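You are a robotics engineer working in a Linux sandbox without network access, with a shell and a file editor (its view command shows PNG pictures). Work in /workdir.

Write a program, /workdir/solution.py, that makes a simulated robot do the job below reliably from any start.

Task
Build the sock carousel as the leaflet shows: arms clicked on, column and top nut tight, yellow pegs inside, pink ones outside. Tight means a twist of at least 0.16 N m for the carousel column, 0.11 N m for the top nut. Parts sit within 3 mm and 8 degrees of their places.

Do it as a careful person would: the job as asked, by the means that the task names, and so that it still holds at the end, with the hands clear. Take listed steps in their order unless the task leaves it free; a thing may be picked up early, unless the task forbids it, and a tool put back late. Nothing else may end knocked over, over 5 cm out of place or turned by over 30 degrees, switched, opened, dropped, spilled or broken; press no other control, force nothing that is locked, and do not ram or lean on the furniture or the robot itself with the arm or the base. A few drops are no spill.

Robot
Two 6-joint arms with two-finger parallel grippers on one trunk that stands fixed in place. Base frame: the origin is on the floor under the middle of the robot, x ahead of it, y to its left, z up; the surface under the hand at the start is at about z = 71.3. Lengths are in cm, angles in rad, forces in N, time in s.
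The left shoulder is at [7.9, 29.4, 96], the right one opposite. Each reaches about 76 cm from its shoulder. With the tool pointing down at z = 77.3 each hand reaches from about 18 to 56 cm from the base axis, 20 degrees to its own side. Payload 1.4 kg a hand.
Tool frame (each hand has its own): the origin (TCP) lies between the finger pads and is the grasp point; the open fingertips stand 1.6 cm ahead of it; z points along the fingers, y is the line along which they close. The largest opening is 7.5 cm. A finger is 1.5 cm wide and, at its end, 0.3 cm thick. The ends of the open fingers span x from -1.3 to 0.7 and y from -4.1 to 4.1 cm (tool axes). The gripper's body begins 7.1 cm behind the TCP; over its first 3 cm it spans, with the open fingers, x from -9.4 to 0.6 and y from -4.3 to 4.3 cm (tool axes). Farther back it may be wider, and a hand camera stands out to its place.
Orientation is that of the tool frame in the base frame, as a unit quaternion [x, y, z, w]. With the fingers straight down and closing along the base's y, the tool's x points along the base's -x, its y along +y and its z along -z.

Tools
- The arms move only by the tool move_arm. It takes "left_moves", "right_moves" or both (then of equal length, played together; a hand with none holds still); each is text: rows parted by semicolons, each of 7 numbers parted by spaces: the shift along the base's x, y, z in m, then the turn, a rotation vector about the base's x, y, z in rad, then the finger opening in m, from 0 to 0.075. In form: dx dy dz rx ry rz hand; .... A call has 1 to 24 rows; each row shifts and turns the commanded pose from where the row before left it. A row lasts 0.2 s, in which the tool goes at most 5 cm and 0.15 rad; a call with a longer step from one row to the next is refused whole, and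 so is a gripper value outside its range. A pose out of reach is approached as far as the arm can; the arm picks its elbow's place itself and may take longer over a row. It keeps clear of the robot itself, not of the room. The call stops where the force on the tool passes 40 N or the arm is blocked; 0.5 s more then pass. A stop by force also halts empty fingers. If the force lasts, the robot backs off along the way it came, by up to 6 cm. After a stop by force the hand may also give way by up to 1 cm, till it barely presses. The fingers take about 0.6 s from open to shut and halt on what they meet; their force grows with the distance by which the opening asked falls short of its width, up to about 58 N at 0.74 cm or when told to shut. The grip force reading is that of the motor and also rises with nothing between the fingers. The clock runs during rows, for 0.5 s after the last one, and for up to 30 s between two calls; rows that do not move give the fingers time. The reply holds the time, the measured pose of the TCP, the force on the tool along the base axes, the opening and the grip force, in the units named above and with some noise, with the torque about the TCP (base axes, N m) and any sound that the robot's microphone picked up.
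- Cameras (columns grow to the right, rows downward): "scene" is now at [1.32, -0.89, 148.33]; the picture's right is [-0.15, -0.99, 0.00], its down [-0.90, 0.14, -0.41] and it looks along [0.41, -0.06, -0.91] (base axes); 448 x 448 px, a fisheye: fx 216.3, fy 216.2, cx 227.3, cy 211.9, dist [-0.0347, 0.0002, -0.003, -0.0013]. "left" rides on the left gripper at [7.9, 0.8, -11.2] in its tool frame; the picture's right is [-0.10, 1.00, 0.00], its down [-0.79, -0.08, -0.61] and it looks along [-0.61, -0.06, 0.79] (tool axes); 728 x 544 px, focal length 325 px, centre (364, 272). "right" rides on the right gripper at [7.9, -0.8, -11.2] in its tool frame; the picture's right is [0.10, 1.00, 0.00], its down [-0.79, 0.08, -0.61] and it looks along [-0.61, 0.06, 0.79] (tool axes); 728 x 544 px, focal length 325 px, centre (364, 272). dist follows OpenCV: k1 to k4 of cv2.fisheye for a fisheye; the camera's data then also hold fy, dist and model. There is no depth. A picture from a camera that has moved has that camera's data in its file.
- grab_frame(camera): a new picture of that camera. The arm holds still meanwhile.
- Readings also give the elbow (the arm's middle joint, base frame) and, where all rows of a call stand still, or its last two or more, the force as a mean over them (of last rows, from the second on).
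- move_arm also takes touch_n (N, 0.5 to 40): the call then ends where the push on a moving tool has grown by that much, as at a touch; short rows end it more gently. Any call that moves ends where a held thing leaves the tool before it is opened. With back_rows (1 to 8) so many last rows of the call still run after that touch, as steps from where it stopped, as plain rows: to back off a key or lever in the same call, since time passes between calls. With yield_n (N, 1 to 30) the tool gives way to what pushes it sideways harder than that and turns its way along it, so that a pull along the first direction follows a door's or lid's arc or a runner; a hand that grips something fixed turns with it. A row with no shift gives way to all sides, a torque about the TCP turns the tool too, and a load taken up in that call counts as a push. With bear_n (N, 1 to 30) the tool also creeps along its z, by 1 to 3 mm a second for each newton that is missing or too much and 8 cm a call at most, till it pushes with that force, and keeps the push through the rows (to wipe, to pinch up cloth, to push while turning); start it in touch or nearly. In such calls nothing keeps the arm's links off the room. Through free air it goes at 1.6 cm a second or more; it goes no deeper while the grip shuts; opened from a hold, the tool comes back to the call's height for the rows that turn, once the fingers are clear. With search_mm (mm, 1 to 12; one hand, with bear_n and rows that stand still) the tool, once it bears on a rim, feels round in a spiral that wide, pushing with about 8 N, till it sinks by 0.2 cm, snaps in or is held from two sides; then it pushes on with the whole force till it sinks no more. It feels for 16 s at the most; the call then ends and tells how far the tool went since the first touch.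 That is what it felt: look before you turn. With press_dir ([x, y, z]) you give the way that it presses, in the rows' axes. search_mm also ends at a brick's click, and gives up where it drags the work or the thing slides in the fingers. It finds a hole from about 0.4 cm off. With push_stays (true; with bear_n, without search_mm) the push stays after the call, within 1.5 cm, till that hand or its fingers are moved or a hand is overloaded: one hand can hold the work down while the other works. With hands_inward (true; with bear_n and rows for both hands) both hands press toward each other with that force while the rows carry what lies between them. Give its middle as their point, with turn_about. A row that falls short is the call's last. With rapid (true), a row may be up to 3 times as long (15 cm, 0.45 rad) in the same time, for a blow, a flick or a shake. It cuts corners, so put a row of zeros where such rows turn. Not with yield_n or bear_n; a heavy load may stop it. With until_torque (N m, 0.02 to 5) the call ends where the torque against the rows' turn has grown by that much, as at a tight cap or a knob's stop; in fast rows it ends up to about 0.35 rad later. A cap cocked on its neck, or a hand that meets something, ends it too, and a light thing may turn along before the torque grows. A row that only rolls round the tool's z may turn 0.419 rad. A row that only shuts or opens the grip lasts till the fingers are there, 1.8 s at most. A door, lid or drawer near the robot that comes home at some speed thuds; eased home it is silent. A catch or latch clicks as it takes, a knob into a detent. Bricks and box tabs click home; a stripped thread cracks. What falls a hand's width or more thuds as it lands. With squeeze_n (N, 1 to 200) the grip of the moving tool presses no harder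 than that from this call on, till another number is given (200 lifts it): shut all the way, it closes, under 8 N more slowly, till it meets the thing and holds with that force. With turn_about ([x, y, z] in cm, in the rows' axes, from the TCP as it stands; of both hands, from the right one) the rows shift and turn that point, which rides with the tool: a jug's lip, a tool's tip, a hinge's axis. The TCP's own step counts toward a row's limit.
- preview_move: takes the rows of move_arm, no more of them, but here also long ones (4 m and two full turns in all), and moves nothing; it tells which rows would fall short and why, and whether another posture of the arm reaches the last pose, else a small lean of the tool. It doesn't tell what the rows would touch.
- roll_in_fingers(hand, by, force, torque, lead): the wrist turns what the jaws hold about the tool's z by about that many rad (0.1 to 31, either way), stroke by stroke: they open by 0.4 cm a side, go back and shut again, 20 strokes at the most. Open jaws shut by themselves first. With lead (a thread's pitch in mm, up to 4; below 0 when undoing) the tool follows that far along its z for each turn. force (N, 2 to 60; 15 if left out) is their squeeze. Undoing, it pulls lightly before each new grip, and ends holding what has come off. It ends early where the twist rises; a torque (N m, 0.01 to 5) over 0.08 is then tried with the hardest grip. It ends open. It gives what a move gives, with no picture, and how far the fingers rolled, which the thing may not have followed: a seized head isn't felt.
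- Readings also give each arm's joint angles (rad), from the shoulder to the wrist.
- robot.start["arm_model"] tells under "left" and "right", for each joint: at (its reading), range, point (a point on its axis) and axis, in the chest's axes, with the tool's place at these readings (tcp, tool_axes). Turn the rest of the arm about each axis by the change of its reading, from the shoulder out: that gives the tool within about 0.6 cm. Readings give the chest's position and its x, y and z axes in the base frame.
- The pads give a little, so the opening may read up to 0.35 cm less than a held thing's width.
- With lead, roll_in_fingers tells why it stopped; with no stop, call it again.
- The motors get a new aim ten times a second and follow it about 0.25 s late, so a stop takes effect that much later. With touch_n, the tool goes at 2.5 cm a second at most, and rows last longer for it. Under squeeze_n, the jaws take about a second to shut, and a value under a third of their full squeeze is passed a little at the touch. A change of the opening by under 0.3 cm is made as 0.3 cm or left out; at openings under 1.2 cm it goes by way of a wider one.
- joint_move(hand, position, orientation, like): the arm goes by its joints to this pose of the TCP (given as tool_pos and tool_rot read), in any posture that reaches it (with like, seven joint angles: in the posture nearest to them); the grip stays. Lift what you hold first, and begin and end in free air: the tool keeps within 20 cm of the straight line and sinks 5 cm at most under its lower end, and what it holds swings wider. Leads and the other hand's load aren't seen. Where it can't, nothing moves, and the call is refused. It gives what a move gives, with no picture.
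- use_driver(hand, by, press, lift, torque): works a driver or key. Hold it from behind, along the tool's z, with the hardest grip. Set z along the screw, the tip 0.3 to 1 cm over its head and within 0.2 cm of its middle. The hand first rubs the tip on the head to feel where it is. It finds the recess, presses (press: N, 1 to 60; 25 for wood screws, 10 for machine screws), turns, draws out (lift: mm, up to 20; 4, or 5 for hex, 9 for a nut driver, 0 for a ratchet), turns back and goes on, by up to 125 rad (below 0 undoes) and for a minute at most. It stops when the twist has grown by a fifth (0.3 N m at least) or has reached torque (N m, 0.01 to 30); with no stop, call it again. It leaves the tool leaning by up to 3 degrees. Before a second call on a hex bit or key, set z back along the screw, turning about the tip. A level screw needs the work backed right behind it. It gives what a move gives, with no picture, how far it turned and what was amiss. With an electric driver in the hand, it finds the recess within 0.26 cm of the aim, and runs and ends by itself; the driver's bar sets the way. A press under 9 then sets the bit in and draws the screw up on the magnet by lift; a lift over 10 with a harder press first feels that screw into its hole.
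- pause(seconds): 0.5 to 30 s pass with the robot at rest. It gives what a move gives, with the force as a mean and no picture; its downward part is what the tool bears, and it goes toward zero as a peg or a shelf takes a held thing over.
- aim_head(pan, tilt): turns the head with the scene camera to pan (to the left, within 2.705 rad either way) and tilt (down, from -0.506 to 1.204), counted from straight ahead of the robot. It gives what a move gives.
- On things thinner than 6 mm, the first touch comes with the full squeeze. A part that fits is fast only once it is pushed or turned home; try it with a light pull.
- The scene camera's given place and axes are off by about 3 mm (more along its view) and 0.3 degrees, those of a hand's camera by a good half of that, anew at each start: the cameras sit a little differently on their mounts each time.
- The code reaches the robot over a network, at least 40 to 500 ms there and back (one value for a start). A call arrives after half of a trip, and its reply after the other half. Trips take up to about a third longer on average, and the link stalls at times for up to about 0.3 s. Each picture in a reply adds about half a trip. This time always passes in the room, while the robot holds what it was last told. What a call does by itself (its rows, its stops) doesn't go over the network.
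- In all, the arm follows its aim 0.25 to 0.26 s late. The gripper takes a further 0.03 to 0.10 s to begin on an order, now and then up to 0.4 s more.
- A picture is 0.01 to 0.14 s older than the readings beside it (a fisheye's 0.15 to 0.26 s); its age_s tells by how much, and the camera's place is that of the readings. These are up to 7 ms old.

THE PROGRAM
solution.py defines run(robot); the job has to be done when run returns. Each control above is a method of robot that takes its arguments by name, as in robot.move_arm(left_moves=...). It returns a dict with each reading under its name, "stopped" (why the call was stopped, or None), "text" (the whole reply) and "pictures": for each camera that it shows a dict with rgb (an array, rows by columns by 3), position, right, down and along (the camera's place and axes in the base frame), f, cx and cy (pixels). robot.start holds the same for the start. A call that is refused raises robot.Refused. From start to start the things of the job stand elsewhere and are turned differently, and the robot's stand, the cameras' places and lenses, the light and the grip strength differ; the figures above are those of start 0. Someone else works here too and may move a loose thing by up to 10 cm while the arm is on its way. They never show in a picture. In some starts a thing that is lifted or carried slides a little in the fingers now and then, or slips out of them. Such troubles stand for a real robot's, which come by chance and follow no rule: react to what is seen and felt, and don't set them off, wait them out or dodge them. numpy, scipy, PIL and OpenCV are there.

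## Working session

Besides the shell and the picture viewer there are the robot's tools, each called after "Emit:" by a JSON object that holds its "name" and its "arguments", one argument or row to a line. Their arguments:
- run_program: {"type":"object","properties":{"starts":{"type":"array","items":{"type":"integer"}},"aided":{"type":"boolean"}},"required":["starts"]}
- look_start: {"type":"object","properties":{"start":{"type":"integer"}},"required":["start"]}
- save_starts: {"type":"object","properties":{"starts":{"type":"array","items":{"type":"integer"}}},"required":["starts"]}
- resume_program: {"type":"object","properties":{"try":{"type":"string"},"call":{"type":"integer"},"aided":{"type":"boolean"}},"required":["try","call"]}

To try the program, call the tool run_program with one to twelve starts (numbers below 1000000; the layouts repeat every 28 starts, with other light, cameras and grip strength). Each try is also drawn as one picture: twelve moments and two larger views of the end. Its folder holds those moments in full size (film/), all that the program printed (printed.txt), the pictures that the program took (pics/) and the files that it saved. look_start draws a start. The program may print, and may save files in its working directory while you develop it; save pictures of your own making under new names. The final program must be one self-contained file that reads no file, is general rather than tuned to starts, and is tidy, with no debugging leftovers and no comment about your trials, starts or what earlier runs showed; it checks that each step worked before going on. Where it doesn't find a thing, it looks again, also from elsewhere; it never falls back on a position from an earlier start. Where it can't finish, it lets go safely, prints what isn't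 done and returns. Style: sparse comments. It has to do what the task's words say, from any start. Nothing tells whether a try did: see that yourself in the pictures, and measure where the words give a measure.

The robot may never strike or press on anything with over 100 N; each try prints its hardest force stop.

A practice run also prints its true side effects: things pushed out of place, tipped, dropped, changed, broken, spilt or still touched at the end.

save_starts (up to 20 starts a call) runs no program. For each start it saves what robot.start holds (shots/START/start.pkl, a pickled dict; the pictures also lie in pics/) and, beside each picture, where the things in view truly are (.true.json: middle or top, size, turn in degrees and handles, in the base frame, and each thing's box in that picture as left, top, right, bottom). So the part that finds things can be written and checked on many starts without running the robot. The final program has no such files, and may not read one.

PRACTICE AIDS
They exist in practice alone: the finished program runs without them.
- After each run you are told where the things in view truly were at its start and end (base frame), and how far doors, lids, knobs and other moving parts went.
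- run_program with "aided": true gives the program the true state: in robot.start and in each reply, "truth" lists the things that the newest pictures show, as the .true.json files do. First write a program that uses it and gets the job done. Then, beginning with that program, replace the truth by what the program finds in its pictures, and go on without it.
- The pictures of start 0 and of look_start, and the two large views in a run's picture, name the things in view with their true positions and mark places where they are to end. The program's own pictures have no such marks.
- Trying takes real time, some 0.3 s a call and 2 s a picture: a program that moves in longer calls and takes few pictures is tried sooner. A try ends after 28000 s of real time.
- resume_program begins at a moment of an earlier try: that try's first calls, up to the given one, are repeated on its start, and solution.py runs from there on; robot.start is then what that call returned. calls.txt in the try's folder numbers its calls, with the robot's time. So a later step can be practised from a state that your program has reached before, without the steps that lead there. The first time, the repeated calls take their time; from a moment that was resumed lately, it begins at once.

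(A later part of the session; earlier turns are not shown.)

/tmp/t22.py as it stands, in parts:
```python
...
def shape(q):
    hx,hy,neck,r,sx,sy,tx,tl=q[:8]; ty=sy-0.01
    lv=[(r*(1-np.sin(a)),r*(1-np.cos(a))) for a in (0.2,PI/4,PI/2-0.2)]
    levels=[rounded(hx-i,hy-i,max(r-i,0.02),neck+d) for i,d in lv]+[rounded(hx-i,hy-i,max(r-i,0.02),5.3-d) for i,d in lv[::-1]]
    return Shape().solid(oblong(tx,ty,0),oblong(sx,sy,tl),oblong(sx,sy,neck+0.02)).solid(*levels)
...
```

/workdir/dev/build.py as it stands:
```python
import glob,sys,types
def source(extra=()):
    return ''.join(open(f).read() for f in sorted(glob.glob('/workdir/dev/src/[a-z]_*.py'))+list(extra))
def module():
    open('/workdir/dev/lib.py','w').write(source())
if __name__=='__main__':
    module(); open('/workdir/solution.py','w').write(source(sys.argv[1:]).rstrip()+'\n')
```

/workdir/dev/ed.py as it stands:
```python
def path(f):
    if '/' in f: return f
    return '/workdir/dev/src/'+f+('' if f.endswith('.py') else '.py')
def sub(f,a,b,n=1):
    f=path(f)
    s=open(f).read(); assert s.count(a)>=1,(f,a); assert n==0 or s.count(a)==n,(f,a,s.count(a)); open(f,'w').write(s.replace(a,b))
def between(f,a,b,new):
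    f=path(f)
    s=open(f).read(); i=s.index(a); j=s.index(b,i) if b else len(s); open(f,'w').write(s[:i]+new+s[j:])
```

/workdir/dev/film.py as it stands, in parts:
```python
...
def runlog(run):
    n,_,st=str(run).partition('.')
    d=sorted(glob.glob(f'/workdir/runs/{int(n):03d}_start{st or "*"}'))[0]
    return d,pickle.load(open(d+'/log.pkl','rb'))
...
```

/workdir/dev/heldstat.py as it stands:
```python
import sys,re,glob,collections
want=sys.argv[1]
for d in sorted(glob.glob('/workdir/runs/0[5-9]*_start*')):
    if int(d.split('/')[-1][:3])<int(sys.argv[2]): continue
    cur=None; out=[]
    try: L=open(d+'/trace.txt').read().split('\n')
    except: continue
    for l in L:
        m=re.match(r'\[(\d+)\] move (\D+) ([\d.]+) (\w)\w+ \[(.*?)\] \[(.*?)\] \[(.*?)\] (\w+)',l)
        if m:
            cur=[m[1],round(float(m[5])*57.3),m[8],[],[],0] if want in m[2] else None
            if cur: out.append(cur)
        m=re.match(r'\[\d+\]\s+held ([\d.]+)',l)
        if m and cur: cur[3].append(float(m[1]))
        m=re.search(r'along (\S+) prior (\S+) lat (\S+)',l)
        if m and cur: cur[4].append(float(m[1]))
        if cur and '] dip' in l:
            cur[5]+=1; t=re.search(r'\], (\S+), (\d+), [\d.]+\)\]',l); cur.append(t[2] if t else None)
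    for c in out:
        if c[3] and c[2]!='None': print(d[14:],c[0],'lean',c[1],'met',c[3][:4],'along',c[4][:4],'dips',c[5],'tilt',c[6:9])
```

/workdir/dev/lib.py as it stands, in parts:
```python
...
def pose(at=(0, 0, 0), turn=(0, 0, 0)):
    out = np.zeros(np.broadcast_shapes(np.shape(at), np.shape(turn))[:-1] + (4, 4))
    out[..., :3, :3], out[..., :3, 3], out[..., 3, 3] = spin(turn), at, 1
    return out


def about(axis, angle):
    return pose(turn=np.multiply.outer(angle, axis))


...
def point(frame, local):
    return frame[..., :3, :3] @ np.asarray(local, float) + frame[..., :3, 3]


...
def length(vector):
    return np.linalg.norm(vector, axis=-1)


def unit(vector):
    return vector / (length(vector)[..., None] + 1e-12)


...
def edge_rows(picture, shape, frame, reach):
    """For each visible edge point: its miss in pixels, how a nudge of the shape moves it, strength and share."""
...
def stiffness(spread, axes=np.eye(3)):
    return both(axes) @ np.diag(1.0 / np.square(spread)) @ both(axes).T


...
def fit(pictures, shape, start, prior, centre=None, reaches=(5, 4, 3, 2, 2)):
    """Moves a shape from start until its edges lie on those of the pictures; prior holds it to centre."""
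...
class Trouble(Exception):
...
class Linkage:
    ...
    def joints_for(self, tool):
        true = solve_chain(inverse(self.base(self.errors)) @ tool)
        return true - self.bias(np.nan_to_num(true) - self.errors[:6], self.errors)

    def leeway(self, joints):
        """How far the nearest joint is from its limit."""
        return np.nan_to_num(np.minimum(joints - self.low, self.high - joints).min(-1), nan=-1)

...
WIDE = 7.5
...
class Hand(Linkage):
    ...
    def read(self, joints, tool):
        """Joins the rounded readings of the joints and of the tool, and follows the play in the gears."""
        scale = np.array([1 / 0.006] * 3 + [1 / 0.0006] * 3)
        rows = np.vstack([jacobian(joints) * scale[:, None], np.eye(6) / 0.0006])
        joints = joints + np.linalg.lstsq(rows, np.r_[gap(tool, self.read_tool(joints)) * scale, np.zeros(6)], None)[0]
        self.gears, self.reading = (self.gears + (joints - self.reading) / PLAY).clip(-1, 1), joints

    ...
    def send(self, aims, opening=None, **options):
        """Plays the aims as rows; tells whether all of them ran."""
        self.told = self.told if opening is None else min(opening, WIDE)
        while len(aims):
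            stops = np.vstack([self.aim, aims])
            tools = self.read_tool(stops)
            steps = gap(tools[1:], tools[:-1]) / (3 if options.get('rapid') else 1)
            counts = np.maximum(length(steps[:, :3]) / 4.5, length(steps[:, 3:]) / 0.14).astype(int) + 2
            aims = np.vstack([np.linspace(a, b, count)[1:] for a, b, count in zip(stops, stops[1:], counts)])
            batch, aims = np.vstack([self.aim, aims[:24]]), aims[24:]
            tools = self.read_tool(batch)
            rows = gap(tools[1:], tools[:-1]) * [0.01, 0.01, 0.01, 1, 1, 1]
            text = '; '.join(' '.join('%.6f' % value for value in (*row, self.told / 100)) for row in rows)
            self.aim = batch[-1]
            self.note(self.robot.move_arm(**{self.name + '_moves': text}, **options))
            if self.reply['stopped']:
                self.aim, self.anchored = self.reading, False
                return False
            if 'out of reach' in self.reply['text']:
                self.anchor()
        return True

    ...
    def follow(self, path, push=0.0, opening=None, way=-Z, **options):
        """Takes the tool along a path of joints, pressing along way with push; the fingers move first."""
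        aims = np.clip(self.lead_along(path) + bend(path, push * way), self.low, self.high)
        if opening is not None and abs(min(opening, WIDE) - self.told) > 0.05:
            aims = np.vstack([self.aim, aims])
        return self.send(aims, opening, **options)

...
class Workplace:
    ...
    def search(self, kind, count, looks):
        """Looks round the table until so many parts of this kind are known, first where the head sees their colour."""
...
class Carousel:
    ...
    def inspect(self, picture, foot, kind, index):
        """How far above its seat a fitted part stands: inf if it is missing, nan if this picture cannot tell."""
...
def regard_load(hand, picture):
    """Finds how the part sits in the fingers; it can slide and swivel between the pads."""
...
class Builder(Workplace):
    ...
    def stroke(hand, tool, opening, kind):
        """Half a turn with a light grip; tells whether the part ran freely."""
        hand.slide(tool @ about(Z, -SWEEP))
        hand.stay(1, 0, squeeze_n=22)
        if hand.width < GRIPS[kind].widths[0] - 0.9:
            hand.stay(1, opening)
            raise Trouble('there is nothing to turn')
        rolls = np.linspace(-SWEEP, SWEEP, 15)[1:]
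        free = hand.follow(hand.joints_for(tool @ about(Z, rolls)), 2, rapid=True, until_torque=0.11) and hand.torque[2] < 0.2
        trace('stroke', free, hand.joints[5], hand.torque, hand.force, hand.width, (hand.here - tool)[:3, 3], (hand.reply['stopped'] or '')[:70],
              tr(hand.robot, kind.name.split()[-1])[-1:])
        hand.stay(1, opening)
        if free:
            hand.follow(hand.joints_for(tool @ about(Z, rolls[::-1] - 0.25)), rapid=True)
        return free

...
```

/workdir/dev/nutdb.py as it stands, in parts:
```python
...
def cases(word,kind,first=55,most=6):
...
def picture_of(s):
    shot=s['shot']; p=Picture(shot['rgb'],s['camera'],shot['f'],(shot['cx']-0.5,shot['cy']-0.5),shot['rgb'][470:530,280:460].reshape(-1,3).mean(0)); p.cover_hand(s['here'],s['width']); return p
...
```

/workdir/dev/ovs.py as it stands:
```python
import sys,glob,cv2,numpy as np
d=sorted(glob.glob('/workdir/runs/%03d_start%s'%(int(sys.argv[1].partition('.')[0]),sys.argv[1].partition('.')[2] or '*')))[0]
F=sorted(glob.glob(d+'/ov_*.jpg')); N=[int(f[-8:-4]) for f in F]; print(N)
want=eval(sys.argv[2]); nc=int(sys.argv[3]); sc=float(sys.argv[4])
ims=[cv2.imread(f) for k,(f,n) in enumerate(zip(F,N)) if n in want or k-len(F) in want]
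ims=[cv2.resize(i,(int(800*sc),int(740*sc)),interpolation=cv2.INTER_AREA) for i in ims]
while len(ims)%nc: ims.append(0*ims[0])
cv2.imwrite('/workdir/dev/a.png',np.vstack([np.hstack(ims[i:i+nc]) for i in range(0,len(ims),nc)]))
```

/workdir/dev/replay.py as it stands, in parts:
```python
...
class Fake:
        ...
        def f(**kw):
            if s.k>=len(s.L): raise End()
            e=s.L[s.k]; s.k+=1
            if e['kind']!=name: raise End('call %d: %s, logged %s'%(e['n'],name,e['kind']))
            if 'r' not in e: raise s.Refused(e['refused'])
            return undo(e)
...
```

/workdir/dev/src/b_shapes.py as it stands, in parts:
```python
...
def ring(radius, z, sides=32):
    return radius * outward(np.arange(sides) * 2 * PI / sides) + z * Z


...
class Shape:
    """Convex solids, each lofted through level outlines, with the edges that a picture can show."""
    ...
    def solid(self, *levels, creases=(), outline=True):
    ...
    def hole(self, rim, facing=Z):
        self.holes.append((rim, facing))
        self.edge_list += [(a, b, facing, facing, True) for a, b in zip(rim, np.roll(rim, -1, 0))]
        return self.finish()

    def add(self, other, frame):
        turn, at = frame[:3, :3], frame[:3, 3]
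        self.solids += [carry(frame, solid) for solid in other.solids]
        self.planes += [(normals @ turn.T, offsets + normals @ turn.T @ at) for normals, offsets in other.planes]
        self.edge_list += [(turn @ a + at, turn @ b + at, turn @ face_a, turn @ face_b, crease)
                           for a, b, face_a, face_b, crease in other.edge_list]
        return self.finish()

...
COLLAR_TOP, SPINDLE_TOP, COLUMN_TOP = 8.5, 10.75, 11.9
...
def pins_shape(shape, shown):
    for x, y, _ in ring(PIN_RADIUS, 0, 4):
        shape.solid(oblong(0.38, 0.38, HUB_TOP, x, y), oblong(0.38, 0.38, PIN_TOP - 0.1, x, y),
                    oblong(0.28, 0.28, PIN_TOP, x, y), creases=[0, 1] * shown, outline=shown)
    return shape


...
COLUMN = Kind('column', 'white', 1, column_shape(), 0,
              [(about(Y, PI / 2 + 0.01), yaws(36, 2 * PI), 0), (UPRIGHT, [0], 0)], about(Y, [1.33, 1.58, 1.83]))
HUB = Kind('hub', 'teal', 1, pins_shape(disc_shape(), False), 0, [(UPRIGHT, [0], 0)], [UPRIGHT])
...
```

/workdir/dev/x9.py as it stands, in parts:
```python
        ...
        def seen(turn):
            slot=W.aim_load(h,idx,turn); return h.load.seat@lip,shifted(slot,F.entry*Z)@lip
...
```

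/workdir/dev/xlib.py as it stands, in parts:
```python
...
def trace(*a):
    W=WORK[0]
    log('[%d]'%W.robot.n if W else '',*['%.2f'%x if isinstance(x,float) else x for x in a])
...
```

```bash
cd /workdir && cat > /tmp/e.py <<'EOF'
from ed import *
sub('h_build','''        """Half a turn with a light grip; tells whether the part ran freely."""
''','''        """Half a turn with a light grip; tells whether the part ran freely. At full stretch the pads swivel a little on it."""
        def turning(rolls):
            joints = hand.joints_for(tool @ about(Z, rolls)[:, None] @ pose(0.8 * Z) @ about(Y, -0.015 * np.arange(12)) @ pose(-0.8 * Z))
            return joints[np.arange(len(rolls)), np.minimum(hand.leeway(joints * [1, 1, 1, 1, 1, 0]), 0.1).argmax(1)]
''')
sub('h_build','hand.follow(hand.joints_for(tool @ about(Z, rolls)), 2,','hand.follow(turning(rolls), 2,')
sub('h_build','hand.follow(hand.joints_for(tool @ about(Z, rolls[::-1] - 0.25)), rapid=True)','hand.follow(turning(rolls[::-1] - 0.25), rapid=True)')
sub('f_hand','''        self.told = self.told if opening is None else min(opening, WIDE)
        while''','''        if np.isnan(aims).any():
            raise Trouble('the %s hand does not reach so far' % self.name)
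        self.told = self.told if opening is None else min(opening, WIDE)
        while''')
EOF
dev/py /tmp/e.py; python3 dev/heldstat.py column 55; awk -F'[][]' '$2>=127 && $2<=300' runs/060_start39/trace.txt | grep -v "miss \[\| held " | cut -c1-200 | grep -B1 -A2 "dip" | head -70
```

```text
055_start10 75 lean -50 met [0.79, 0.78, 0.8, 0.78] along [0.21, 0.28, 0.17, 0.21] dips 1 tilt ['2']
055_start11 108 lean 60 met [0.86, 0.87, 0.84] along [-0.07, -0.09, -0.18, -0.04] dips 1 tilt ['1']
055_start22 110 lean -60 met [0.74, 0.76, 0.74, 0.75] along [-0.03, 0.02, 0.04, -0.04] dips 5 tilt ['2', '2', '3']
055_start7 101 lean -75 met [0.74, 0.71] along [0.56, 0.52, 0.64] dips 1 tilt ['3']
056_start12 63 lean 0 met [0.76, 0.78, 0.75] along [0.02, -0.04, 0.02, 0.02] dips 1 tilt ['1']
056_start15 116 lean 68 met [0.83, 0.85, 0.87, 0.82] along [-0.08, -0.05, -0.11, -0.04] dips 3 tilt ['3', '3', '4']
056_start19 108 lean 75 met [0.88, 0.84, 0.83, 0.78] along [0.18, 0.08, 0.12, 0.03] dips 6 tilt ['3', '1', '2']
058_start0 86 lean 75 met [0.78, 0.8, 0.72, 0.76] along [-0.26, -0.12, -0.18, 0.11] dips 1 tilt ['1']
058_start12 65 lean 30 met [0.81, 0.82, 0.78] along [0.08, -0.03, 0.02, 0.03] dips 1 tilt ['1']
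058_start17 83 lean 68 met [0.79, 0.81, 0.8, 0.83] along [0.06, -0.06, -0.07, -0.06] dips 2 tilt ['2', '2']
058_start35 87 lean 68 met [0.66, 0.74] along [] dips 0 tilt []
058_start35 117 lean 40 met [0.83, 0.81, 0.83, 0.83] along [0.36, 0.36, 0.35, 0.32] dips 2 tilt ['2', '1']
059_start0 68 lean 75 met [0.69, 0.79, 0.78] along [0.13, 0.02, 0.12, 0.08] dips 1 tilt ['3']
059_start10 106 lean 68 met [0.76, 0.79] along [] dips 0 tilt []
059_start10 137 lean 40 met [0.73, 0.75, 0.76, 0.77] along [0.08, 0.18, 0.11, 0.07] dips 3 tilt ['1', '1', '1']
059_start12 83 lean 30 met [0.87, 0.82, 0.83] along [0.01, -0.04, -0.11, -0.03] dips 1 tilt ['1']
059_start25 89 lean 68 met [0.81, 0.82, 0.84] along [0.03, -0.03, -0.04, -0.06] dips 1 tilt ['1']
059_start26 110 lean 75 met [0.82, 0.77, 0.77, 0.77] along [0.05, 0.05, 0.04, -0.01] dips 10 tilt ['2', '4', '4']
059_start26 331 lean 75 met [0.79, 0.79, 0.82, 0.78] along [0.21, 0.04, 0.06, 0.01] dips 5 tilt ['1', '2', '2']
059_start35 124 lean 60 met [0.74, 0.72] along [] dips 0 tilt []
059_start35 150 lean 40 met [0.8, 0.79, 0.78, 0.76] along [0.28, 0.27, 0.22, 0.36] dips 2 tilt ['1', '1']
060_start29 65 lean 60 met [0.77, 0.75, 0.76, 0.76] along [-0.13, -0.02, -0.17, -0.07] dips 1 tilt ['2']
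060_start33 107 lean 75 met [0.75, 0.75, 0.73, 0.73] along [0.92, 0.33, 0.55, 0.05] dips 2 tilt ['2', '2']
060_start34 107 lean 0 met [0.83, 0.85, 0.8] along [0.06, 0.08, 0.1, 0.04] dips 1 tilt ['2']
060_start39 127 lean 68 met [0.76, 0.76, 0.74, 0.79] along [-0.16, -0.08, -0.06, -0.05] dips 10 tilt ['4', '5', '3']
060_start39 317 lean 40 met [0.77, 0.82, 0.8, 0.8] along [0.11, 0.13, 0.14, 0.11] dips 2 tilt ['2', '1']
060_start41 70 lean 30 met [0.84, 0.81, 0.81, 0.84] along [0.15, 0.14, 0.08, 0.14] dips 2 tilt ['1', '3']
060_start42 68 lean 68 met [0.6, 0.73, 0.72, 0.76] along [-0.11, -0.08, -0.11, -0.09] dips 3 tilt ['1', '2', '2']
   [155] met 0.90/102 dz 0.01 spun [0. 0. 0.] [0. 0. 0.] [(-40.0, 0)]  ERR column lean 68 along -0.01 prior -0.03 lat 0.06
[156] dip 0.13 [-2.1 -0.1  6.3] [([26.6, 16.7, 83.6], 36.0, 4, 77.5)]
   [157] met 0.90/110 dz -0.08 spun [0. 0. 0.] [0. 0. 0.] [(-40.0, 0)]  ERR column lean 68 along 0.03 prior 0.01 lat 0.06
[157] sunk 0.01 [-0.01  0.04  0.01] [ 0.08 -0.3  -0.01]
--
   [163] met 0.90/104 dz -0.02 spun [0. 0. 0.] [0. 0. 0.] [(-40.0, 0)]  ERR column lean 68 along -0.01 prior 0.02 lat 0.02
[164] dip 0.11 [-2.5 -0.1  7.4] [([26.7, 16.8, 83.6], 37.0, 5, 77.5)]
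   [165] met 0.90/110 dz -0.13 spun [0. 0. 0.] [0. 0. 0.] [(-40.0, 0)]  ERR column lean 68 along -0.01 prior 0.02 lat 0.05
[165] sunk -0.02 [-0.01  0.09  0.01] [-0.05 -0.16  0.02]
--
   [187] met 0.86/112 dz -0.03 spun [0. 0. 0.] [0. 0. 0.] [(-40.0, 0)]  ERR column lean 68 along -0.02 prior 0.05 lat 0.03
[188] dip 0.15 [-1.3  1.4  6.9] [([26.6, 16.9, 83.5], 37.0, 3, 77.5)]
   [189] met 0.84/174 dz -0.12 spun [0. 0. 0.] [0. 0. 0.] [(-40.0, 0)]  ERR column lean 68 along 0.09 prior 0.16 lat 0.04
[189] sunk 0.02 [-0.02  0.19  0.03] [-0.03 -0.17 -0.02]
--
   [208] met 0.89/111 dz -0.04 spun [0. 0. 0.] [0. 0. 0.] [(-40.0, 0)]  ERR column lean 68 along -0.04 prior -0.03 lat 0.07
[209] dip 0.13 [-1.8  0.2  6.8] [([26.6, 17.1, 83.5], 37.0, 3, 77.5)]
   [210] met 0.85/165 dz -0.16 spun [0. 0. 0.] [0. 0. 0.] [(-40.0, 0)]  ERR column lean 68 along 0.10 prior 0.11 lat 0.09
[210] sunk -0.04 [-0.02  0.19  0.03] [-0.08 -0.19  0.04]
--
   [220] met 0.82/182 dz -0.03 spun [0. 0. 0.] [0. 0. 0.] [(-40.0, 0)]  ERR column lean 68 along 0.03 prior 0.10 lat 0.03
[221] dip 0.14 [-1.1  2.3  8.2] [([26.6, 16.9, 83.5], 36.0, 3, 77.5)]
   [222] met 0.78/162 dz -0.15 spun [0. 0. 0.] [0. 0. 0.] [(-40.0, 0)]  ERR column lean 68 along 0.12 prior 0.18 lat 0.08
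[222] sunk -0.02 [0.01 0.03 0.01] [ 0.11 -0.26  0.02]
--
   [237] met 0.84/149 dz -0.02 spun [0. 0. 0.] [0. 0. 0.] [(-40.0, 0)]  ERR column lean 68 along 0.17 prior 0.16 lat 0.11
[238] dip 0.11 [-2.1  1.5  7.1] [([26.5, 17.2, 83.6], 35.0, 3, 77.5)]
   [239] met 0.82/164 dz -0.17 spun [0. 0. 0.] [0. 0. 0.] [(-40.0, 0)]  ERR column lean 68 along 0.28 prior 0.27 lat 0.09
[239] sunk -0.11 [-0.04  0.29  0.04] [ 0.22 -0.12  0.11]
--
   [255] met 0.89/148 dz -0.07 spun [0. 0. 0.] [0. 0. 0.] [(-40.0, 0)]  ERR column lean 68 along 0.01 prior -0.00 lat 0.04
[256] dip 0.07 [-1.  -0.9  5.2] [([26.4, 16.9, 83.6], 31.0, 6, 77.5)]
   [257] met 0.86/159 dz -0.18 spun [0. 0. 0.] [0. 0. 0.] [(-40.0, 0)]  ERR column lean 68 along -0.04 prior -0.05 lat 0.04
[257] sunk -0.10 [-0.04  0.33  0.05] [-0.22 -0.26  0.1 ]
--
   [262] met 0.86/152 dz -0.03 spun [0. 0. 0.] [0. 0. 0.] [(-40.0, 0)]  ERR column lean 68 along 0.05 prior 0.03 lat 0.00
[263] dip 0.11 [-0.8  0.8  7.7] [([26.7, 16.9, 83.6], 32.0, 7, 77.5)]
   [264] met 0.81/163 dz -0.18 spun [0. 0. 0.] [0. 0. 0.] [(-40.0, 0)]  ERR column lean 68 along 0.13 prior 0.10 lat 0.02
[264] sunk -0.08 [-0.01  0.08  0.01] [ 0.1  -0.38  0.08]
--
   [289] met 0.83/142 dz -0.10 spun [0. 0. 0.] [0. 0. 0.] [(-40.0, 0)]  ERR column lean 68 along 0.20 prior 0.18 lat 0.20
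[290] dip -0.01 [0.  1.1 5. ] [([26.4, 17.3, 83.6], 31.0, 3, 77.6)]
   [291] met 0.80/155 dz -0.20 spun [0. 0. 0.] [0. 0. 0.] [(-40.0, 0)]  ERR column lean 68 along 0.30 prior 0.28 lat 0.12
[291] sunk -0.18 [-0.05  0.38  0.06] [-0.03 -0.14  0.18]
```

```bash
cd /workdir && cat dev/joints.py; dev/py dev/joints.py 60.39 152 166 | cut -c1-200;  dev/py dev/joints.py 60.39 186 191 | cut -c1-200; awk -F'[][]' '$2>=127 && $2<=190' runs/060_start39/trace.txt | grep "miss \[\| held \|move" | cut -c1-120 | paste - - | cut -c1-150
```

```text
"""dev/py dev/joints.py RUN.start state first last: joints and their lag behind the aim (mrad), by replay"""
import sys; sys.path.insert(0,'/workdir/dev')
from replay import *
import replay as R
run,first,last=sys.argv[1],int(sys.argv[2]),int(sys.argv[3]); d,L=runlog(run)
st=max(n for n in (int(f.split('_')[-1][:-4]) for f in glob.glob(d+'/state_*.pkl')) if n<first)
W=replay(run,st); np.set_printoptions(precision=0,suppress=True,linewidth=200)
print('usual',[1000*h.usual_leads for h in W.hands])
cmd={h.name:h.read_tool(h.aim) for h in W.hands}
for e in L['log']:
    if st<e['n']<=last and 'r' in e and e['kind']!='grab_frame':
        h=W.hands['right_moves' in e['kw'] or e['kw'].get('hand')=='right']; before=h.reading.copy(); h.note(e['r']); aims=[]
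        if e['kind']=='joint_move': cmd[h.name]=pose(e['kw']['position'],Rotation.from_quat(e['kw']['orientation']).as_rotvec()); continue
        for row in e['kw'][h.name+'_moves'].split(';'):
            v=np.array(row.split(),float); cmd[h.name]=nudge(cmd[h.name],v[:6]*[100,100,100,1,1,1]); aims.append(h.read_joints(cmd[h.name]))
        if e['r']['stopped']: cmd[h.name]=h.read_tool(h.reading)
        if e['n']>=first: print(e['n'],'moved',1000*(h.reading-before),'lead',1000*(aims[max(-2,-len(aims))]-h.reading),'z %.2f'%h.here[2,3],h.force)
usual [array([[ -7., -20., -13.,  -8., -14., -11.],
       [  7.,  19.,   9.,  11.,  13.,  12.]]), array([[ -7., -19., -13., -10., -12., -12.],
       [  7.,  20.,  12.,  10.,  13.,  12.]])]
153 moved [14.  1. -2.  7.  0. -4.] lead [  1.   2.  -3. -22.  12. -25.] z 83.55 [-2. -1.  1.]
154 moved [-6.  1.  1. -2. -1.  7.] lead [-10.   1.  -4. -17.  13.  -4.] z 83.54 [-1.  1. -0.]
156 moved [  5.  65. -14.  -5.  29.   5.] lead [-12.  15.  10.  -9. -17. -15.] z 83.02 [-2. -0.  6.]
158 moved [ -1. -50.   4.   2.  -5.  -1.] lead [-11. -19.   5. -10. -11. -14.] z 83.75 [ 1.  0. -3.]
160 moved [  4.  16.  -0.  -0.  -1. -19.] lead [  2.   6.   5. -10.  -9. -15.] z 83.50 [1. 1. 1.]
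161 moved [ -0. -11.   1.  -9.  -2.  -1.] lead [ -1. -17.   3.  -2.  -5.   6.] z 83.64 [ 0.  1. -0.]
162 moved [ -1.  -1.   1.  -5.  -0. -24.] lead [ 0. -8.  3.  4. -4. -6.] z 83.66 [-0.  1.  0.]
164 moved [14. 69. -7. -4. 29. 16.] lead [-14.  21.  10.   8. -34. -17.] z 82.97 [-2. -0.  7.]
166 moved [ -0. -41.   2.  11.  -3.   4.] lead [-13. -26.   6.  -3. -12. -16.] z 83.55 [ 1.  2. -2.]
usual [array([[ -7., -20., -13.,  -8., -14., -11.],
       [  7.,  19.,   9.,  11.,  13.,  12.]]), array([[ -7., -19., -13., -10., -12., -12.],
       [  7.,  20.,  12.,  10.,  13.,  12.]])]
186 moved [  0.  -1.   1.  -4.   2. -11.] lead [ -3.  -5.   2.  -7.  27. -16.] z 83.48 [0. 1. 1.]
188 moved [  4.  64.  -5. -10.  27.   6.] lead [ -7.  15.   7.   3.  -5. -17.] z 82.91 [-1.  1.  7.]
190 moved [ -2. -55.   5.  -7.   3. -17.] lead [ -5. -22.   2.  10.  -9.   0.] z 83.77 [ 2.  3. -2.]
[127] move column 1.85 left [1.19] [0.7] [2.85] 0 [30.16 30.52 75.63]	[133] pick miss [-0.07  0.13  0.02 -0.    0.    0.01]
[137]    held 0.76 129.00 [ 4.78 -0.13  2.9 ]	[137]    miss [ 1.74 24.12 -2.92  0.24  0.54  0.  ]
[144]    held 0.76 129.00 [ 4.77 -0.14  2.9 ]	[144]    miss [-0.67 -0.61  0.43  0.24 -0.14  0.  ]
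[149]    held 0.74 129.00 [ 4.8  -0.14  2.86]	[149]    miss [ 1.05 -0.18  0.01 -0.44 -0.37 -0.  ]
[152]    held 0.79 129.00 [ 4.76 -0.15  2.93]	[152]    miss [-2.09  0.49 -0.01 -0.67 -0.11 -0.  ]
[155]    held 0.78 129.00 [ 4.78 -0.14  2.89]	[155]    miss [ 0.47 -0.67  0.2  -0.54 -0.28  0.  ]
[159]    held 0.75 127.00 [ 4.86 -0.15  2.67]	[159]    miss [-0.81 -0.6  -0.62 -0.52 -0.45 -0.  ]
[163]    held 0.75 128.00 [ 4.85 -0.15  2.68]	[163]    miss [-0.14  0.42 -0.38  0.28 -0.48 -0.  ]
[167]    held 0.76 127.00 [ 4.9  -0.11  2.53]	[167]    miss [-0.51  1.7  -0.07  0.54 -0.55 -0.  ]
[172]    held 0.73 116.00 [ 4.99 -0.11  2.37]	[172]    miss [ 2.05 -1.79  0.89 -0.22 -0.73  0.  ]
[177]    held 0.73 113.00 [ 4.96 -0.11  2.42]	[177]    miss [-0.4  -3.3   0.32 -0.46 -0.32 -0.  ]
[182]    held 0.71 116.00 [ 4.97 -0.12  2.38]	[182]    miss [ 0.9  -1.02 -0.29 -0.07 -0.42 -0.  ]
[187]    held 0.72 113.00 [ 4.98 -0.12  2.35]	[187]    miss [-0.23 -1.56  0.09 -0.06 -0.43 -0.  ]
```

```bash
cd /workdir && dev/py dev/ovs.py 60.39 "[155,157,163,165,187,189,208,210]" 4 0.6 >/dev/null; cp dev/a.png dev/b.png; dev/py dev/film.py 60.39 "[155,157,163,165,187,189,208,210]" 4 3.4 "(300,0,440,130)" >/dev/null
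```

```text
(no output)
```

View /workdir/dev/b.png

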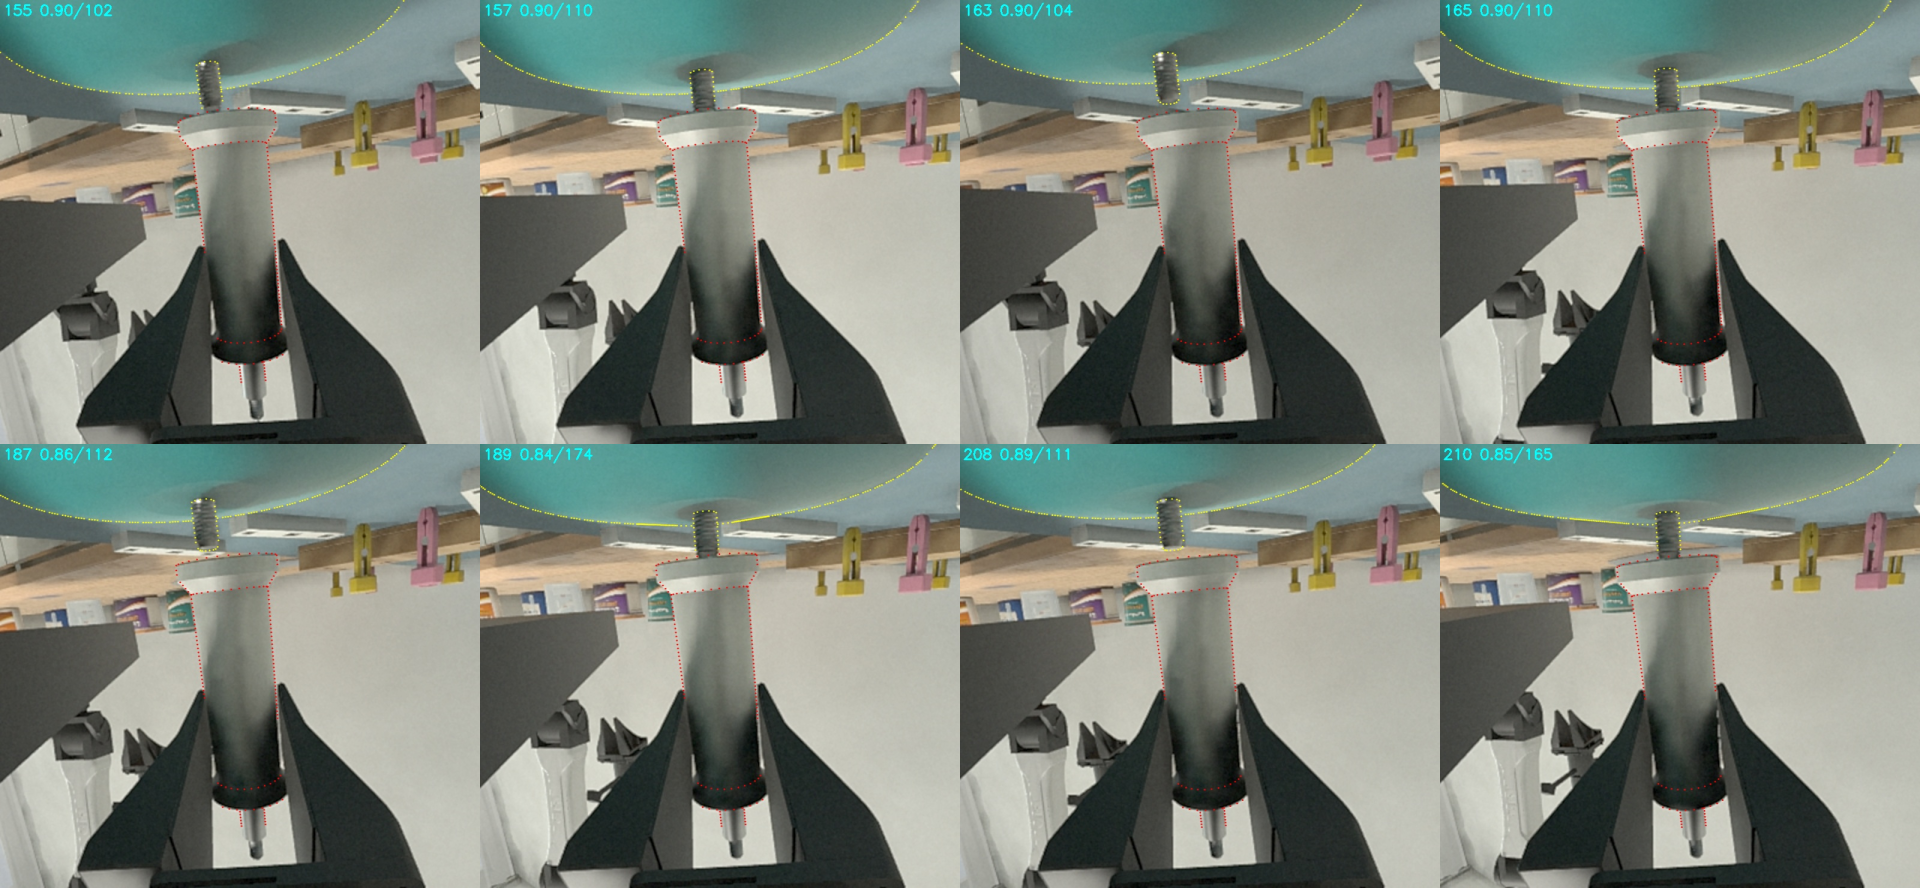

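```bash
cd /workdir && cat > /tmp/t.py <<'EOF'
from nutdb import *
D=list(cases(sys.argv[1],{'column':COLUMN,'hub':HUB}[sys.argv[1]],55,3)); pickle.dump(D,open('/tmp/%sdb.pkl'%sys.argv[1],'wb')); print([(d['run'],round(d['lean']*57.3),len(d['shots'])) for d in D])
EOF
(dev/py /tmp/t.py column 2>&1 | tail -1 | cut -c1-900) & (dev/py /tmp/t.py hub 2>&1 | tail -1| cut -c1-900); wait
cat > dev/slant.py <<'EOF'
import sys,re,glob,numpy as np,collections
R=collections.defaultdict(list)
for d in sorted(glob.glob('/workdir/runs/0[5-9]*_start*')):
    if int(d.split('/')[-1][:3])<int(sys.argv[1]): continue
    cur=None
    try: L=open(d+'/trace.txt').read().split('\n')
    except: continue
    for l in L:
        m=re.match(r'\[(\d+)\] move (\D+) ([\d.]+) (\w)\w+ \[(.*?)\] \[(.*?)\] \[(.*?)\] (\w+)',l)
        if m: cur=dict(kind=m[2].split()[-1],hand=m[4],lean=round(float(m[5])*57.3),dips=0,n=int(m[1]))
        t=re.search(r'\] dip .*?\[\(\[(.*?)\]',l)
        if t and cur:
            if not cur['dips']:
                p=np.array(eval(t[1])); cur['r']=np.hypot(p[0]-6,p[1]-(30 if cur['hand']=='l' else -30)); R[cur['kind']].append(cur)
            cur['dips']+=1
print(sorted((round(c['r']),c['lean'],c['dips']) for c in R['column']))
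for k,v in R.items():
    print(k,' '.join('r<%d: %d x %.2f |'%(b,len(s),np.mean(s)) for a,b in ((0,27),(27,35),(35,45),(45,55),(55,90)) for s in [[c['dips'] for c in v if a<=c['r']<b]] if s),' || ',' '.join('l<%d: %d x %.2f |'%(b,len(s),np.mean(s)) for a,b in ((-99,-5),(-5,15),(15,35),(35,55),(55,99)) for s in [[c['dips'] for c in v if a<=c['lean']<b]] if s))
EOF
python3 dev/slant.py 51
```

```text
[('55.11', 52, 3), ('55.22', 40, 3), ('56.12', 20, 2), ('56.15', 30, 2), ('56.19', 30, 3), ('58.12', 30, 3), ('58.17', 20, 3), ('58.35', 30, 3), ('59.0', 52, 3), ('59.10', 30, 3), ('59.12', 30, 3), ('59.25', 10, 3), ('59.26', 30, 3), ('59.35', 46, 3), ('60.29', 20, 3), ('60.33', 46, 3), ('60.34', 30, 3), ('60.39', 10, 3), ('60.41', 30, 3), ('60.42', 30, 3)]
[('55.10', -50, 3), ('55.11', 60, 3), ('55.22', -60, 3), ('55.7', -75, 2), ('56.12', 0, 3), ('56.15', 68, 3), ('56.19', 75, 3), ('58.0', 75, 3), ('58.12', 30, 3), ('58.17', 68, 3), ('58.35', 68, 2), ('58.35', 40, 3), ('59.0', 75, 3), ('59.10', 68, 2), ('59.10', 40, 3), ('59.12', 30, 3), ('59.25', 68, 3), ('59.26', 75, 3), ('59.26', 75, 3), ('59.35', 60, 2), ('59.35', 40, 3), ('60.29', 60, 3), ('60.33', 75, 3), ('60.34', 0, 3), ('60.39', 68, 3), ('60.39', 40, 3), ('60.41', 30, 3), ('60.42', 68, 3)]
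[(22, -50, 3), (22, 0, 1), (23, 30, 2), (24, 40, 2), (24, 60, 1), (25, 68, 10), (26, 68, 1), (27, -50, 1), (27, 0, 1), (27, 30, 1), (27, 30, 1), (27, 40, 1), (27, 75, 1), (28, 75, 1), (30, 68, 3), (31, -60, 5), (32, 75, 2), (32, 75, 6), (37, -75, 1), (37, 40, 2), (37, 40, 2), (39, 68, 2), (40, -50, 1), (40, 40, 3), (41, -50, 1), (48, 60, 1), (49, -50, 1), (51, 75, 5), (51, 75, 10), (54, 68, 1), (55, 68, 3)]
column r<27: 8 x 2.62 | r<35: 10 x 2.20 | r<45: 7 x 1.71 | r<55: 6 x 3.50 |  ||  l<-5: 7 x 1.86 | l<15: 2 x 1.00 | l<35: 3 x 1.33 | l<55: 5 x 2.00 | l<99: 14 x 3.36 |
hub r<27: 8 x 1.25 | r<35: 8 x 1.00 | r<45: 3 x 1.00 | r<55: 6 x 1.00 |  ||  l<15: 2 x 1.00 | l<35: 17 x 1.00 | l<55: 6 x 1.33 |
arm r<27: 30 x 1.73 | r<35: 35 x 1.26 | r<45: 26 x 1.42 | r<55: 19 x 1.79 | r<90: 8 x 7.00 |  ||  l<-5: 6 x 1.50 | l<15: 53 x 1.36 | l<35: 46 x 1.63 | l<55: 13 x 5.15 |
nut r<27: 6 x 1.00 | r<35: 5 x 1.20 | r<45: 2 x 1.00 | r<55: 5 x 3.00 | r<90: 4 x 1.75 |  ||  l<15: 1 x 1.00 | l<35: 11 x 1.09 | l<55: 10 x 2.30 |
peg r<27: 19 x 1.05 | r<35: 27 x 1.00 | r<45: 25 x 1.24 | r<55: 50 x 1.44 | r<90: 14 x 1.64 |  ||  l<-5: 7 x 1.00 | l<15: 33 x 1.06 | l<35: 71 x 1.39 | l<55: 23 x 1.35 | l<99: 1 x 1.00 |
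```

```bash
cd /workdir && cat > dev/t_col.py <<'EOF'
from nutdb import *
import types, replay as R
R.trace=lambda *a:None
word=sys.argv[1]; KIND={'column':COLUMN,'hub':HUB}[word]
D=pickle.load(open('/tmp/%sdb.pkl'%word,'rb'))
for d in D:
    for s in d['shots']: s['p']=picture_of(s)
def ev(shape,show=False,most=6):
    KIND.shape=shape; shape.colour=KIND.colour; rows=[]
    for d in D:
        load=types.SimpleNamespace(kind=KIND,seat=d['seat'],taken=d['seat']); out=[]
        for s in d['shots'][:most]:
            h=types.SimpleNamespace(load=load,here=s['here']); met=regard_load(h,s['p']); f=s['here']@load.seat; s['f']=f; s['met']=met
            e=point(f,shape.middle)-s['true']; sight=unit(f[:3,3]-s['p'].eye); tilt=np.degrees(np.arccos(min(1,f[:3,2]@s['foot'][:3,2])))
            out.append([d['lean']*57.3,met,e@sight,length(e-e@sight*sight),tilt-s['t']['tilt']])
        rows+=out; o=np.array(out)
        if show: print(d['run'],'%.0f'%o[0,0],o[:,1],o[:,2],o[:,4].round())
    r=np.array(rows); txt=''
    for m in (r[:,0]<42,r[:,0]>42): txt+='met %.3f along %.2f (p50 %.2f p80 %.2f) lat %.2f tilt %.1f | '%(r[m,1].mean(),np.median(r[m,2]),*np.percentile(abs(r[m,2]),[50,80]),np.median(r[m,3]),np.median(abs(r[m,4])))
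    return txt
def column(R=1.69,h1=0.4,r=1.32,h2=0.93,r2=1.32,h3=7.8,C=1.61,h4=8.05,top=8.5,s=0.5,ch=0.01,ch2=0.01):
    return (Shape().solid(ring(R-ch,0),ring(R, ch), ring(R, h1), ring(r, h2)).solid(ring(r, h2), ring(r2, h3))
            .solid(ring(r2, h3), ring(C, h4), ring(C, top-ch2),ring(C-ch2,top))
            .solid(ring(s, top, 16), ring(s, SPINDLE_TOP - 0.2, 16), ring(0.33, SPINDLE_TOP, 16))
            .solid(ring(0.28, SPINDLE_TOP, 12), ring(0.28, COLUMN_TOP, 12)))
def hub(R=2.9,top=1.13,ch=0.01,hole=0.5,cr=1):
    return pins_shape(Shape().solid(ring(R-ch,0,48),ring(R,ch,48),ring(R,top-ch,48),ring(R-ch,top,48),creases=[2]*cr).hole(ring(hole,top,16)).hole(ring(hole,0,16),-Z),False)
mk=globals()[word]
import inspect
P={k:v.default for k,v in inspect.signature(mk).parameters.items()}
print(ev(KIND.shape))
S=[s for d in D for s in d['shots'][:2] if s['met']>0.55]
prior=stiffness([.2,.2,.2,.05,.05,.05])
def score(P,keep=False):
    sh=mk(**P); tot=0
    for s in S:
        r=fit([s['p']],sh,s['f'],prior,reaches=(2,2))
        miss,_,st,share=edge_rows(s['p'],sh,r.frame,2); tot+=(share*np.minimum(st/15,1)*np.exp(-(miss/0.6)**2/2)).sum()/share.sum()
        if keep: s['f']=r.frame
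    return tot/len(S)
best=score(P,True); print(best)
for step in (0.06,0.03,0.02,0.01,0.01):
    for k in P:
        if k in ('R','cr'): continue
        for sg in (1,-1):
            while True:
                Q=dict(P); Q[k]=round(P[k]+sg*step,3)
                if Q[k]<0.005: break
                v=score(Q)
                if v>best+0.0007: best,P=v,Q
                else: break
    best=score(P,True); print(round(best,3),P,flush=True)
print(ev(mk(**P)))
if word=='hub': print(ev(mk(**dict(P,cr=0))))
EOF
(dev/py dev/t_col.py column > /tmp/c.txt 2>&1 & dev/py dev/t_col.py hub > /tmp/h.txt 2>&1; wait); cat /tmp/c.txt /tmp/h.txt
```

```text
met 0.694 along 0.14 (p50 0.14 p80 1.30) lat 0.11 tilt 0.7 | met 0.774 along -0.03 (p50 0.08 p80 0.16) lat 0.06 tilt 0.8 | 
0.693394226457578
0.728 {'R': 1.69, 'h1': 0.52, 'r': 1.32, 'h2': 0.93, 'r2': 1.32, 'h3': 7.8, 'C': 1.79, 'h4': 8.05, 'top': 8.5, 's': 0.5, 'ch': 0.07, 'ch2': 0.01}
0.737 {'R': 1.69, 'h1': 0.58, 'r': 1.32, 'h2': 0.93, 'r2': 1.32, 'h3': 7.8, 'C': 1.79, 'h4': 8.05, 'top': 8.5, 's': 0.5, 'ch': 0.07, 'ch2': 0.01}
0.745 {'R': 1.69, 'h1': 0.56, 'r': 1.32, 'h2': 0.93, 'r2': 1.3, 'h3': 7.82, 'C': 1.79, 'h4': 8.05, 'top': 8.48, 's': 0.5, 'ch': 0.05, 'ch2': 0.01}
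0.747 {'R': 1.69, 'h1': 0.57, 'r': 1.32, 'h2': 0.92, 'r2': 1.3, 'h3': 7.82, 'C': 1.79, 'h4': 8.05, 'top': 8.48, 's': 0.5, 'ch': 0.05, 'ch2': 0.01}
0.749 {'R': 1.69, 'h1': 0.56, 'r': 1.32, 'h2': 0.92, 'r2': 1.3, 'h3': 7.82, 'C': 1.79, 'h4': 8.05, 'top': 8.48, 's': 0.5, 'ch': 0.05, 'ch2': 0.01}
met 0.725 along 0.10 (p50 0.12 p80 1.28) lat 0.10 tilt 0.7 | met 0.797 along 0.08 (p50 0.10 p80 0.20) lat 0.07 tilt 0.6 | 
met 0.761 along -0.02 (p50 0.05 p80 0.09) lat 0.06 tilt 0.6 | met 0.664 along -0.14 (p50 0.14 p80 0.35) lat 0.08 tilt 0.5 | 
0.6544772248366895
0.691 {'R': 2.9, 'top': 1.19, 'ch': 0.01, 'hole': 0.56, 'cr': 1}
0.72 {'R': 2.9, 'top': 1.22, 'ch': 0.01, 'hole': 0.53, 'cr': 1}
0.729 {'R': 2.9, 'top': 1.2, 'ch': 0.01, 'hole': 0.55, 'cr': 1}
0.735 {'R': 2.9, 'top': 1.21, 'ch': 0.01, 'hole': 0.55, 'cr': 1}
0.739 {'R': 2.9, 'top': 1.21, 'ch': 0.01, 'hole': 0.55, 'cr': 1}
met 0.810 along 0.06 (p50 0.07 p80 0.11) lat 0.06 tilt 0.6 | met 0.789 along -0.03 (p50 0.04 p80 0.07) lat 0.06 tilt 0.5 | 
met 0.848 along 0.06 (p50 0.07 p80 0.11) lat 0.05 tilt 0.7 | met 0.767 along -0.02 (p50 0.07 p80 0.22) lat 0.06 tilt 0.6 | 
```

```bash
cd /workdir && cat > /tmp/t.py <<'EOF'
from replay import *
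d,L=runlog('60.39'); seen=set()
for e in L['log']:
    for t in e.get('r',{}).get('truth') or []:
        k=(t['name'],t.get('tilt',0)>45,t['centre'][2]>80 and e['n']>800)
        if k not in seen and any(w in t['name'] for w in ('carousel','nut','peg')): seen.add(k); print(e['n'],t)
EOF
dev/py /tmp/t.py; grep -n "HUB_TOP\|PIN_TOP\|1\.69\|1\.61\|1\.63" dev/src/*.py | cut -c1-170
```

```text
1 {'name': 'weighted carousel foot', 'centre': [26.4, 16.9, 75.8], 'size': [13.2, 13.2, 3.6], 'yaw': -35.0, 'tilt': 0, 'foot_top_z': [74.0, 77.6]}
1 {'name': 'carousel hub', 'centre': [70.5, -4.0, 75.1], 'size': [5.8, 5.8, 2.1], 'yaw': -40.0, 'tilt': 0, 'foot_top_z': [74.0, 76.1]}
1 {'name': 'carousel arm', 'centre': [25.4, -1.4, 74.5], 'size': [9.8, 1.8, 1.0], 'yaw': -43.0, 'tilt': 0, 'foot_top_z': [74.0, 75.0]}
1 {'name': 'yellow sock peg', 'centre': [40.7, -2.7, 76.6], 'size': [2.0, 1.4, 5.3], 'yaw': 0.0, 'tilt': 0, 'foot_top_z': [74.0, 79.3]}
1 {'name': 'pink sock peg', 'centre': [48.8, -18.0, 76.6], 'size': [2.0, 1.4, 5.3], 'yaw': 118.0, 'tilt': 0, 'foot_top_z': [74.0, 79.3]}
1 {'name': 'carousel column', 'centre': [49.6, 14.6, 75.6], 'size': [3.4, 3.4, 11.9], 'yaw': -11.0, 'tilt': 91, 'foot_top_z': [73.9, 77.4]}
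1 {'name': 'top nut', 'centre': [57.2, 2.9, 75.0], 'size': [5.2, 5.2, 2.0], 'yaw': -121.0, 'tilt': 0, 'foot_top_z': [74.0, 76.0]}
1 {'name': 'carousel leaflet', 'centre': [55.4, 28.5, 87.3], 'size': [42.0, 19.3, 26.5], 'yaw': -45.0, 'tilt': 0, 'foot_top_z': [74.0, 100.5]}
8 {'name': 'peg block', 'centre': [47.4, -8.5, 75.2], 'size': [9.0, 18.0, 2.4], 'yaw': -45.0, 'tilt': 0, 'foot_top_z': [74.0, 76.4]}
19 {'name': 'thumb nut', 'centre': [19.3, 44.3, 74.7], 'size': [2.5, 2.5, 1.5], 'yaw': 135.0, 'tilt': 0, 'foot_top_z': [74.0, 75.5]}
136 {'name': 'carousel column', 'centre': [25.8, 16.8, 84.9], 'size': [3.4, 3.4, 11.9], 'yaw': 37.0, 'tilt': 1, 'foot_top_z': [78.9, 90.8]}
461 {'name': 'pink sock peg', 'centre': [62.4, -3.3, 74.6], 'size': [2.0, 1.4, 5.3], 'yaw': -165.0, 'tilt': 85, 'foot_top_z': [73.6, 75.5]}
801 {'name': 'carousel hub', 'centre': [26.3, 16.9, 85.8], 'size': [5.8, 5.8, 2.1], 'yaw': 115.0, 'tilt': 0, 'foot_top_z': [84.7, 86.8]}
801 {'name': 'carousel arm', 'centre': [28.8, 11.5, 86.4], 'size': [9.8, 1.8, 1.0], 'yaw': -65.0, 'tilt': 0, 'foot_top_z': [85.9, 86.9]}
801 {'name': 'yellow sock peg', 'centre': [28.8, 11.5, 85.6], 'size': [2.0, 1.4, 5.3], 'yaw': -64.0, 'tilt': 1, 'foot_top_z': [82.9, 88.3]}
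801 {'name': 'carousel column', 'centre': [26.3, 16.9, 82.1], 'size': [3.4, 3.4, 11.9], 'yaw': 60.0, 'tilt': 0, 'foot_top_z': [76.2, 88.1]}
801 {'name': 'top nut', 'centre': [26.3, 16.9, 88.0], 'size': [5.2, 5.2, 2.0], 'yaw': -107.0, 'tilt': 0, 'foot_top_z': [87.0, 89.0]}
803 {'name': 'carousel leaflet', 'centre': [55.4, 28.5, 87.3], 'size': [42.0, 19.3, 26.5], 'yaw': -45.0, 'tilt': 0, 'foot_top_z': [74.0, 100.5]}
964 {'name': 'pink sock peg', 'centre': [44.5, 1.6, 80.8], 'size': [2.0, 1.4, 5.3], 'yaw': 61.0, 'tilt': 1, 'foot_top_z': [78.2, 83.5]}
dev/src/b_shapes.py:80:HUB_TOP, PIN_TOP, PIN_RADIUS = 1.13, 2.1, 1.95
dev/src/b_shapes.py:94:    return (Shape().solid(ring(1.69, 0), ring(1.69, 0.4), ring(1.32, 0.93))
dev/src/b_shapes.py:96:            .solid(ring(1.32, 7.8), ring(1.61, 8.05), ring(1.61, COLLAR_TOP))
dev/src/b_shapes.py:103:        shape.solid(oblong(0.38, 0.38, HUB_TOP, x, y), oblong(0.38, 0.38, PIN_TOP - 0.1, x, y),
dev/src/b_shapes.py:104:                    oblong(0.28, 0.28, PIN_TOP, x, y), creases=[0, 1] * shown, outline=shown)
dev/src/b_shapes.py:109:    return (Shape().solid(ring(2.9, 0, 48), ring(2.9, HUB_TOP, 48), creases=[1])
dev/src/b_shapes.py:110:            .hole(ring(0.5, HUB_TOP, 16)).hole(ring(0.5, 0, 16), -Z))
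dev/src/e_space.py:216:HANDLES = {HUB: [Handle(np.array([HUB_TOP * Z]), TOUCHES, (3, 6, 9, 12)), Handle(ring(0.9, HUB_TOP + 0.3, 6), LONG_TOUCHES, (3,), 0.6)],
dev/src/h_build.py:6:ARM_SLOTS = about(Z, yaws(4, 2 * PI)) @ pose([PIN_RADIUS - PIN_HOLE, 0, HUB_TOP])
dev/src/h_build.py:36:            ARM: Fitting(ARM_SLOTS, (PIN_HOLE, 0, 0), PIN_TOP - HUB_TOP,
dev/src/h_build.py:547:        top = pose({HUB: (1.0, 0, HUB_TOP), ARM: (PIN_HOLE + 1.2, 0, ARM_TOP)}.get(kind, (0, 0, PEG_TOP)))
```

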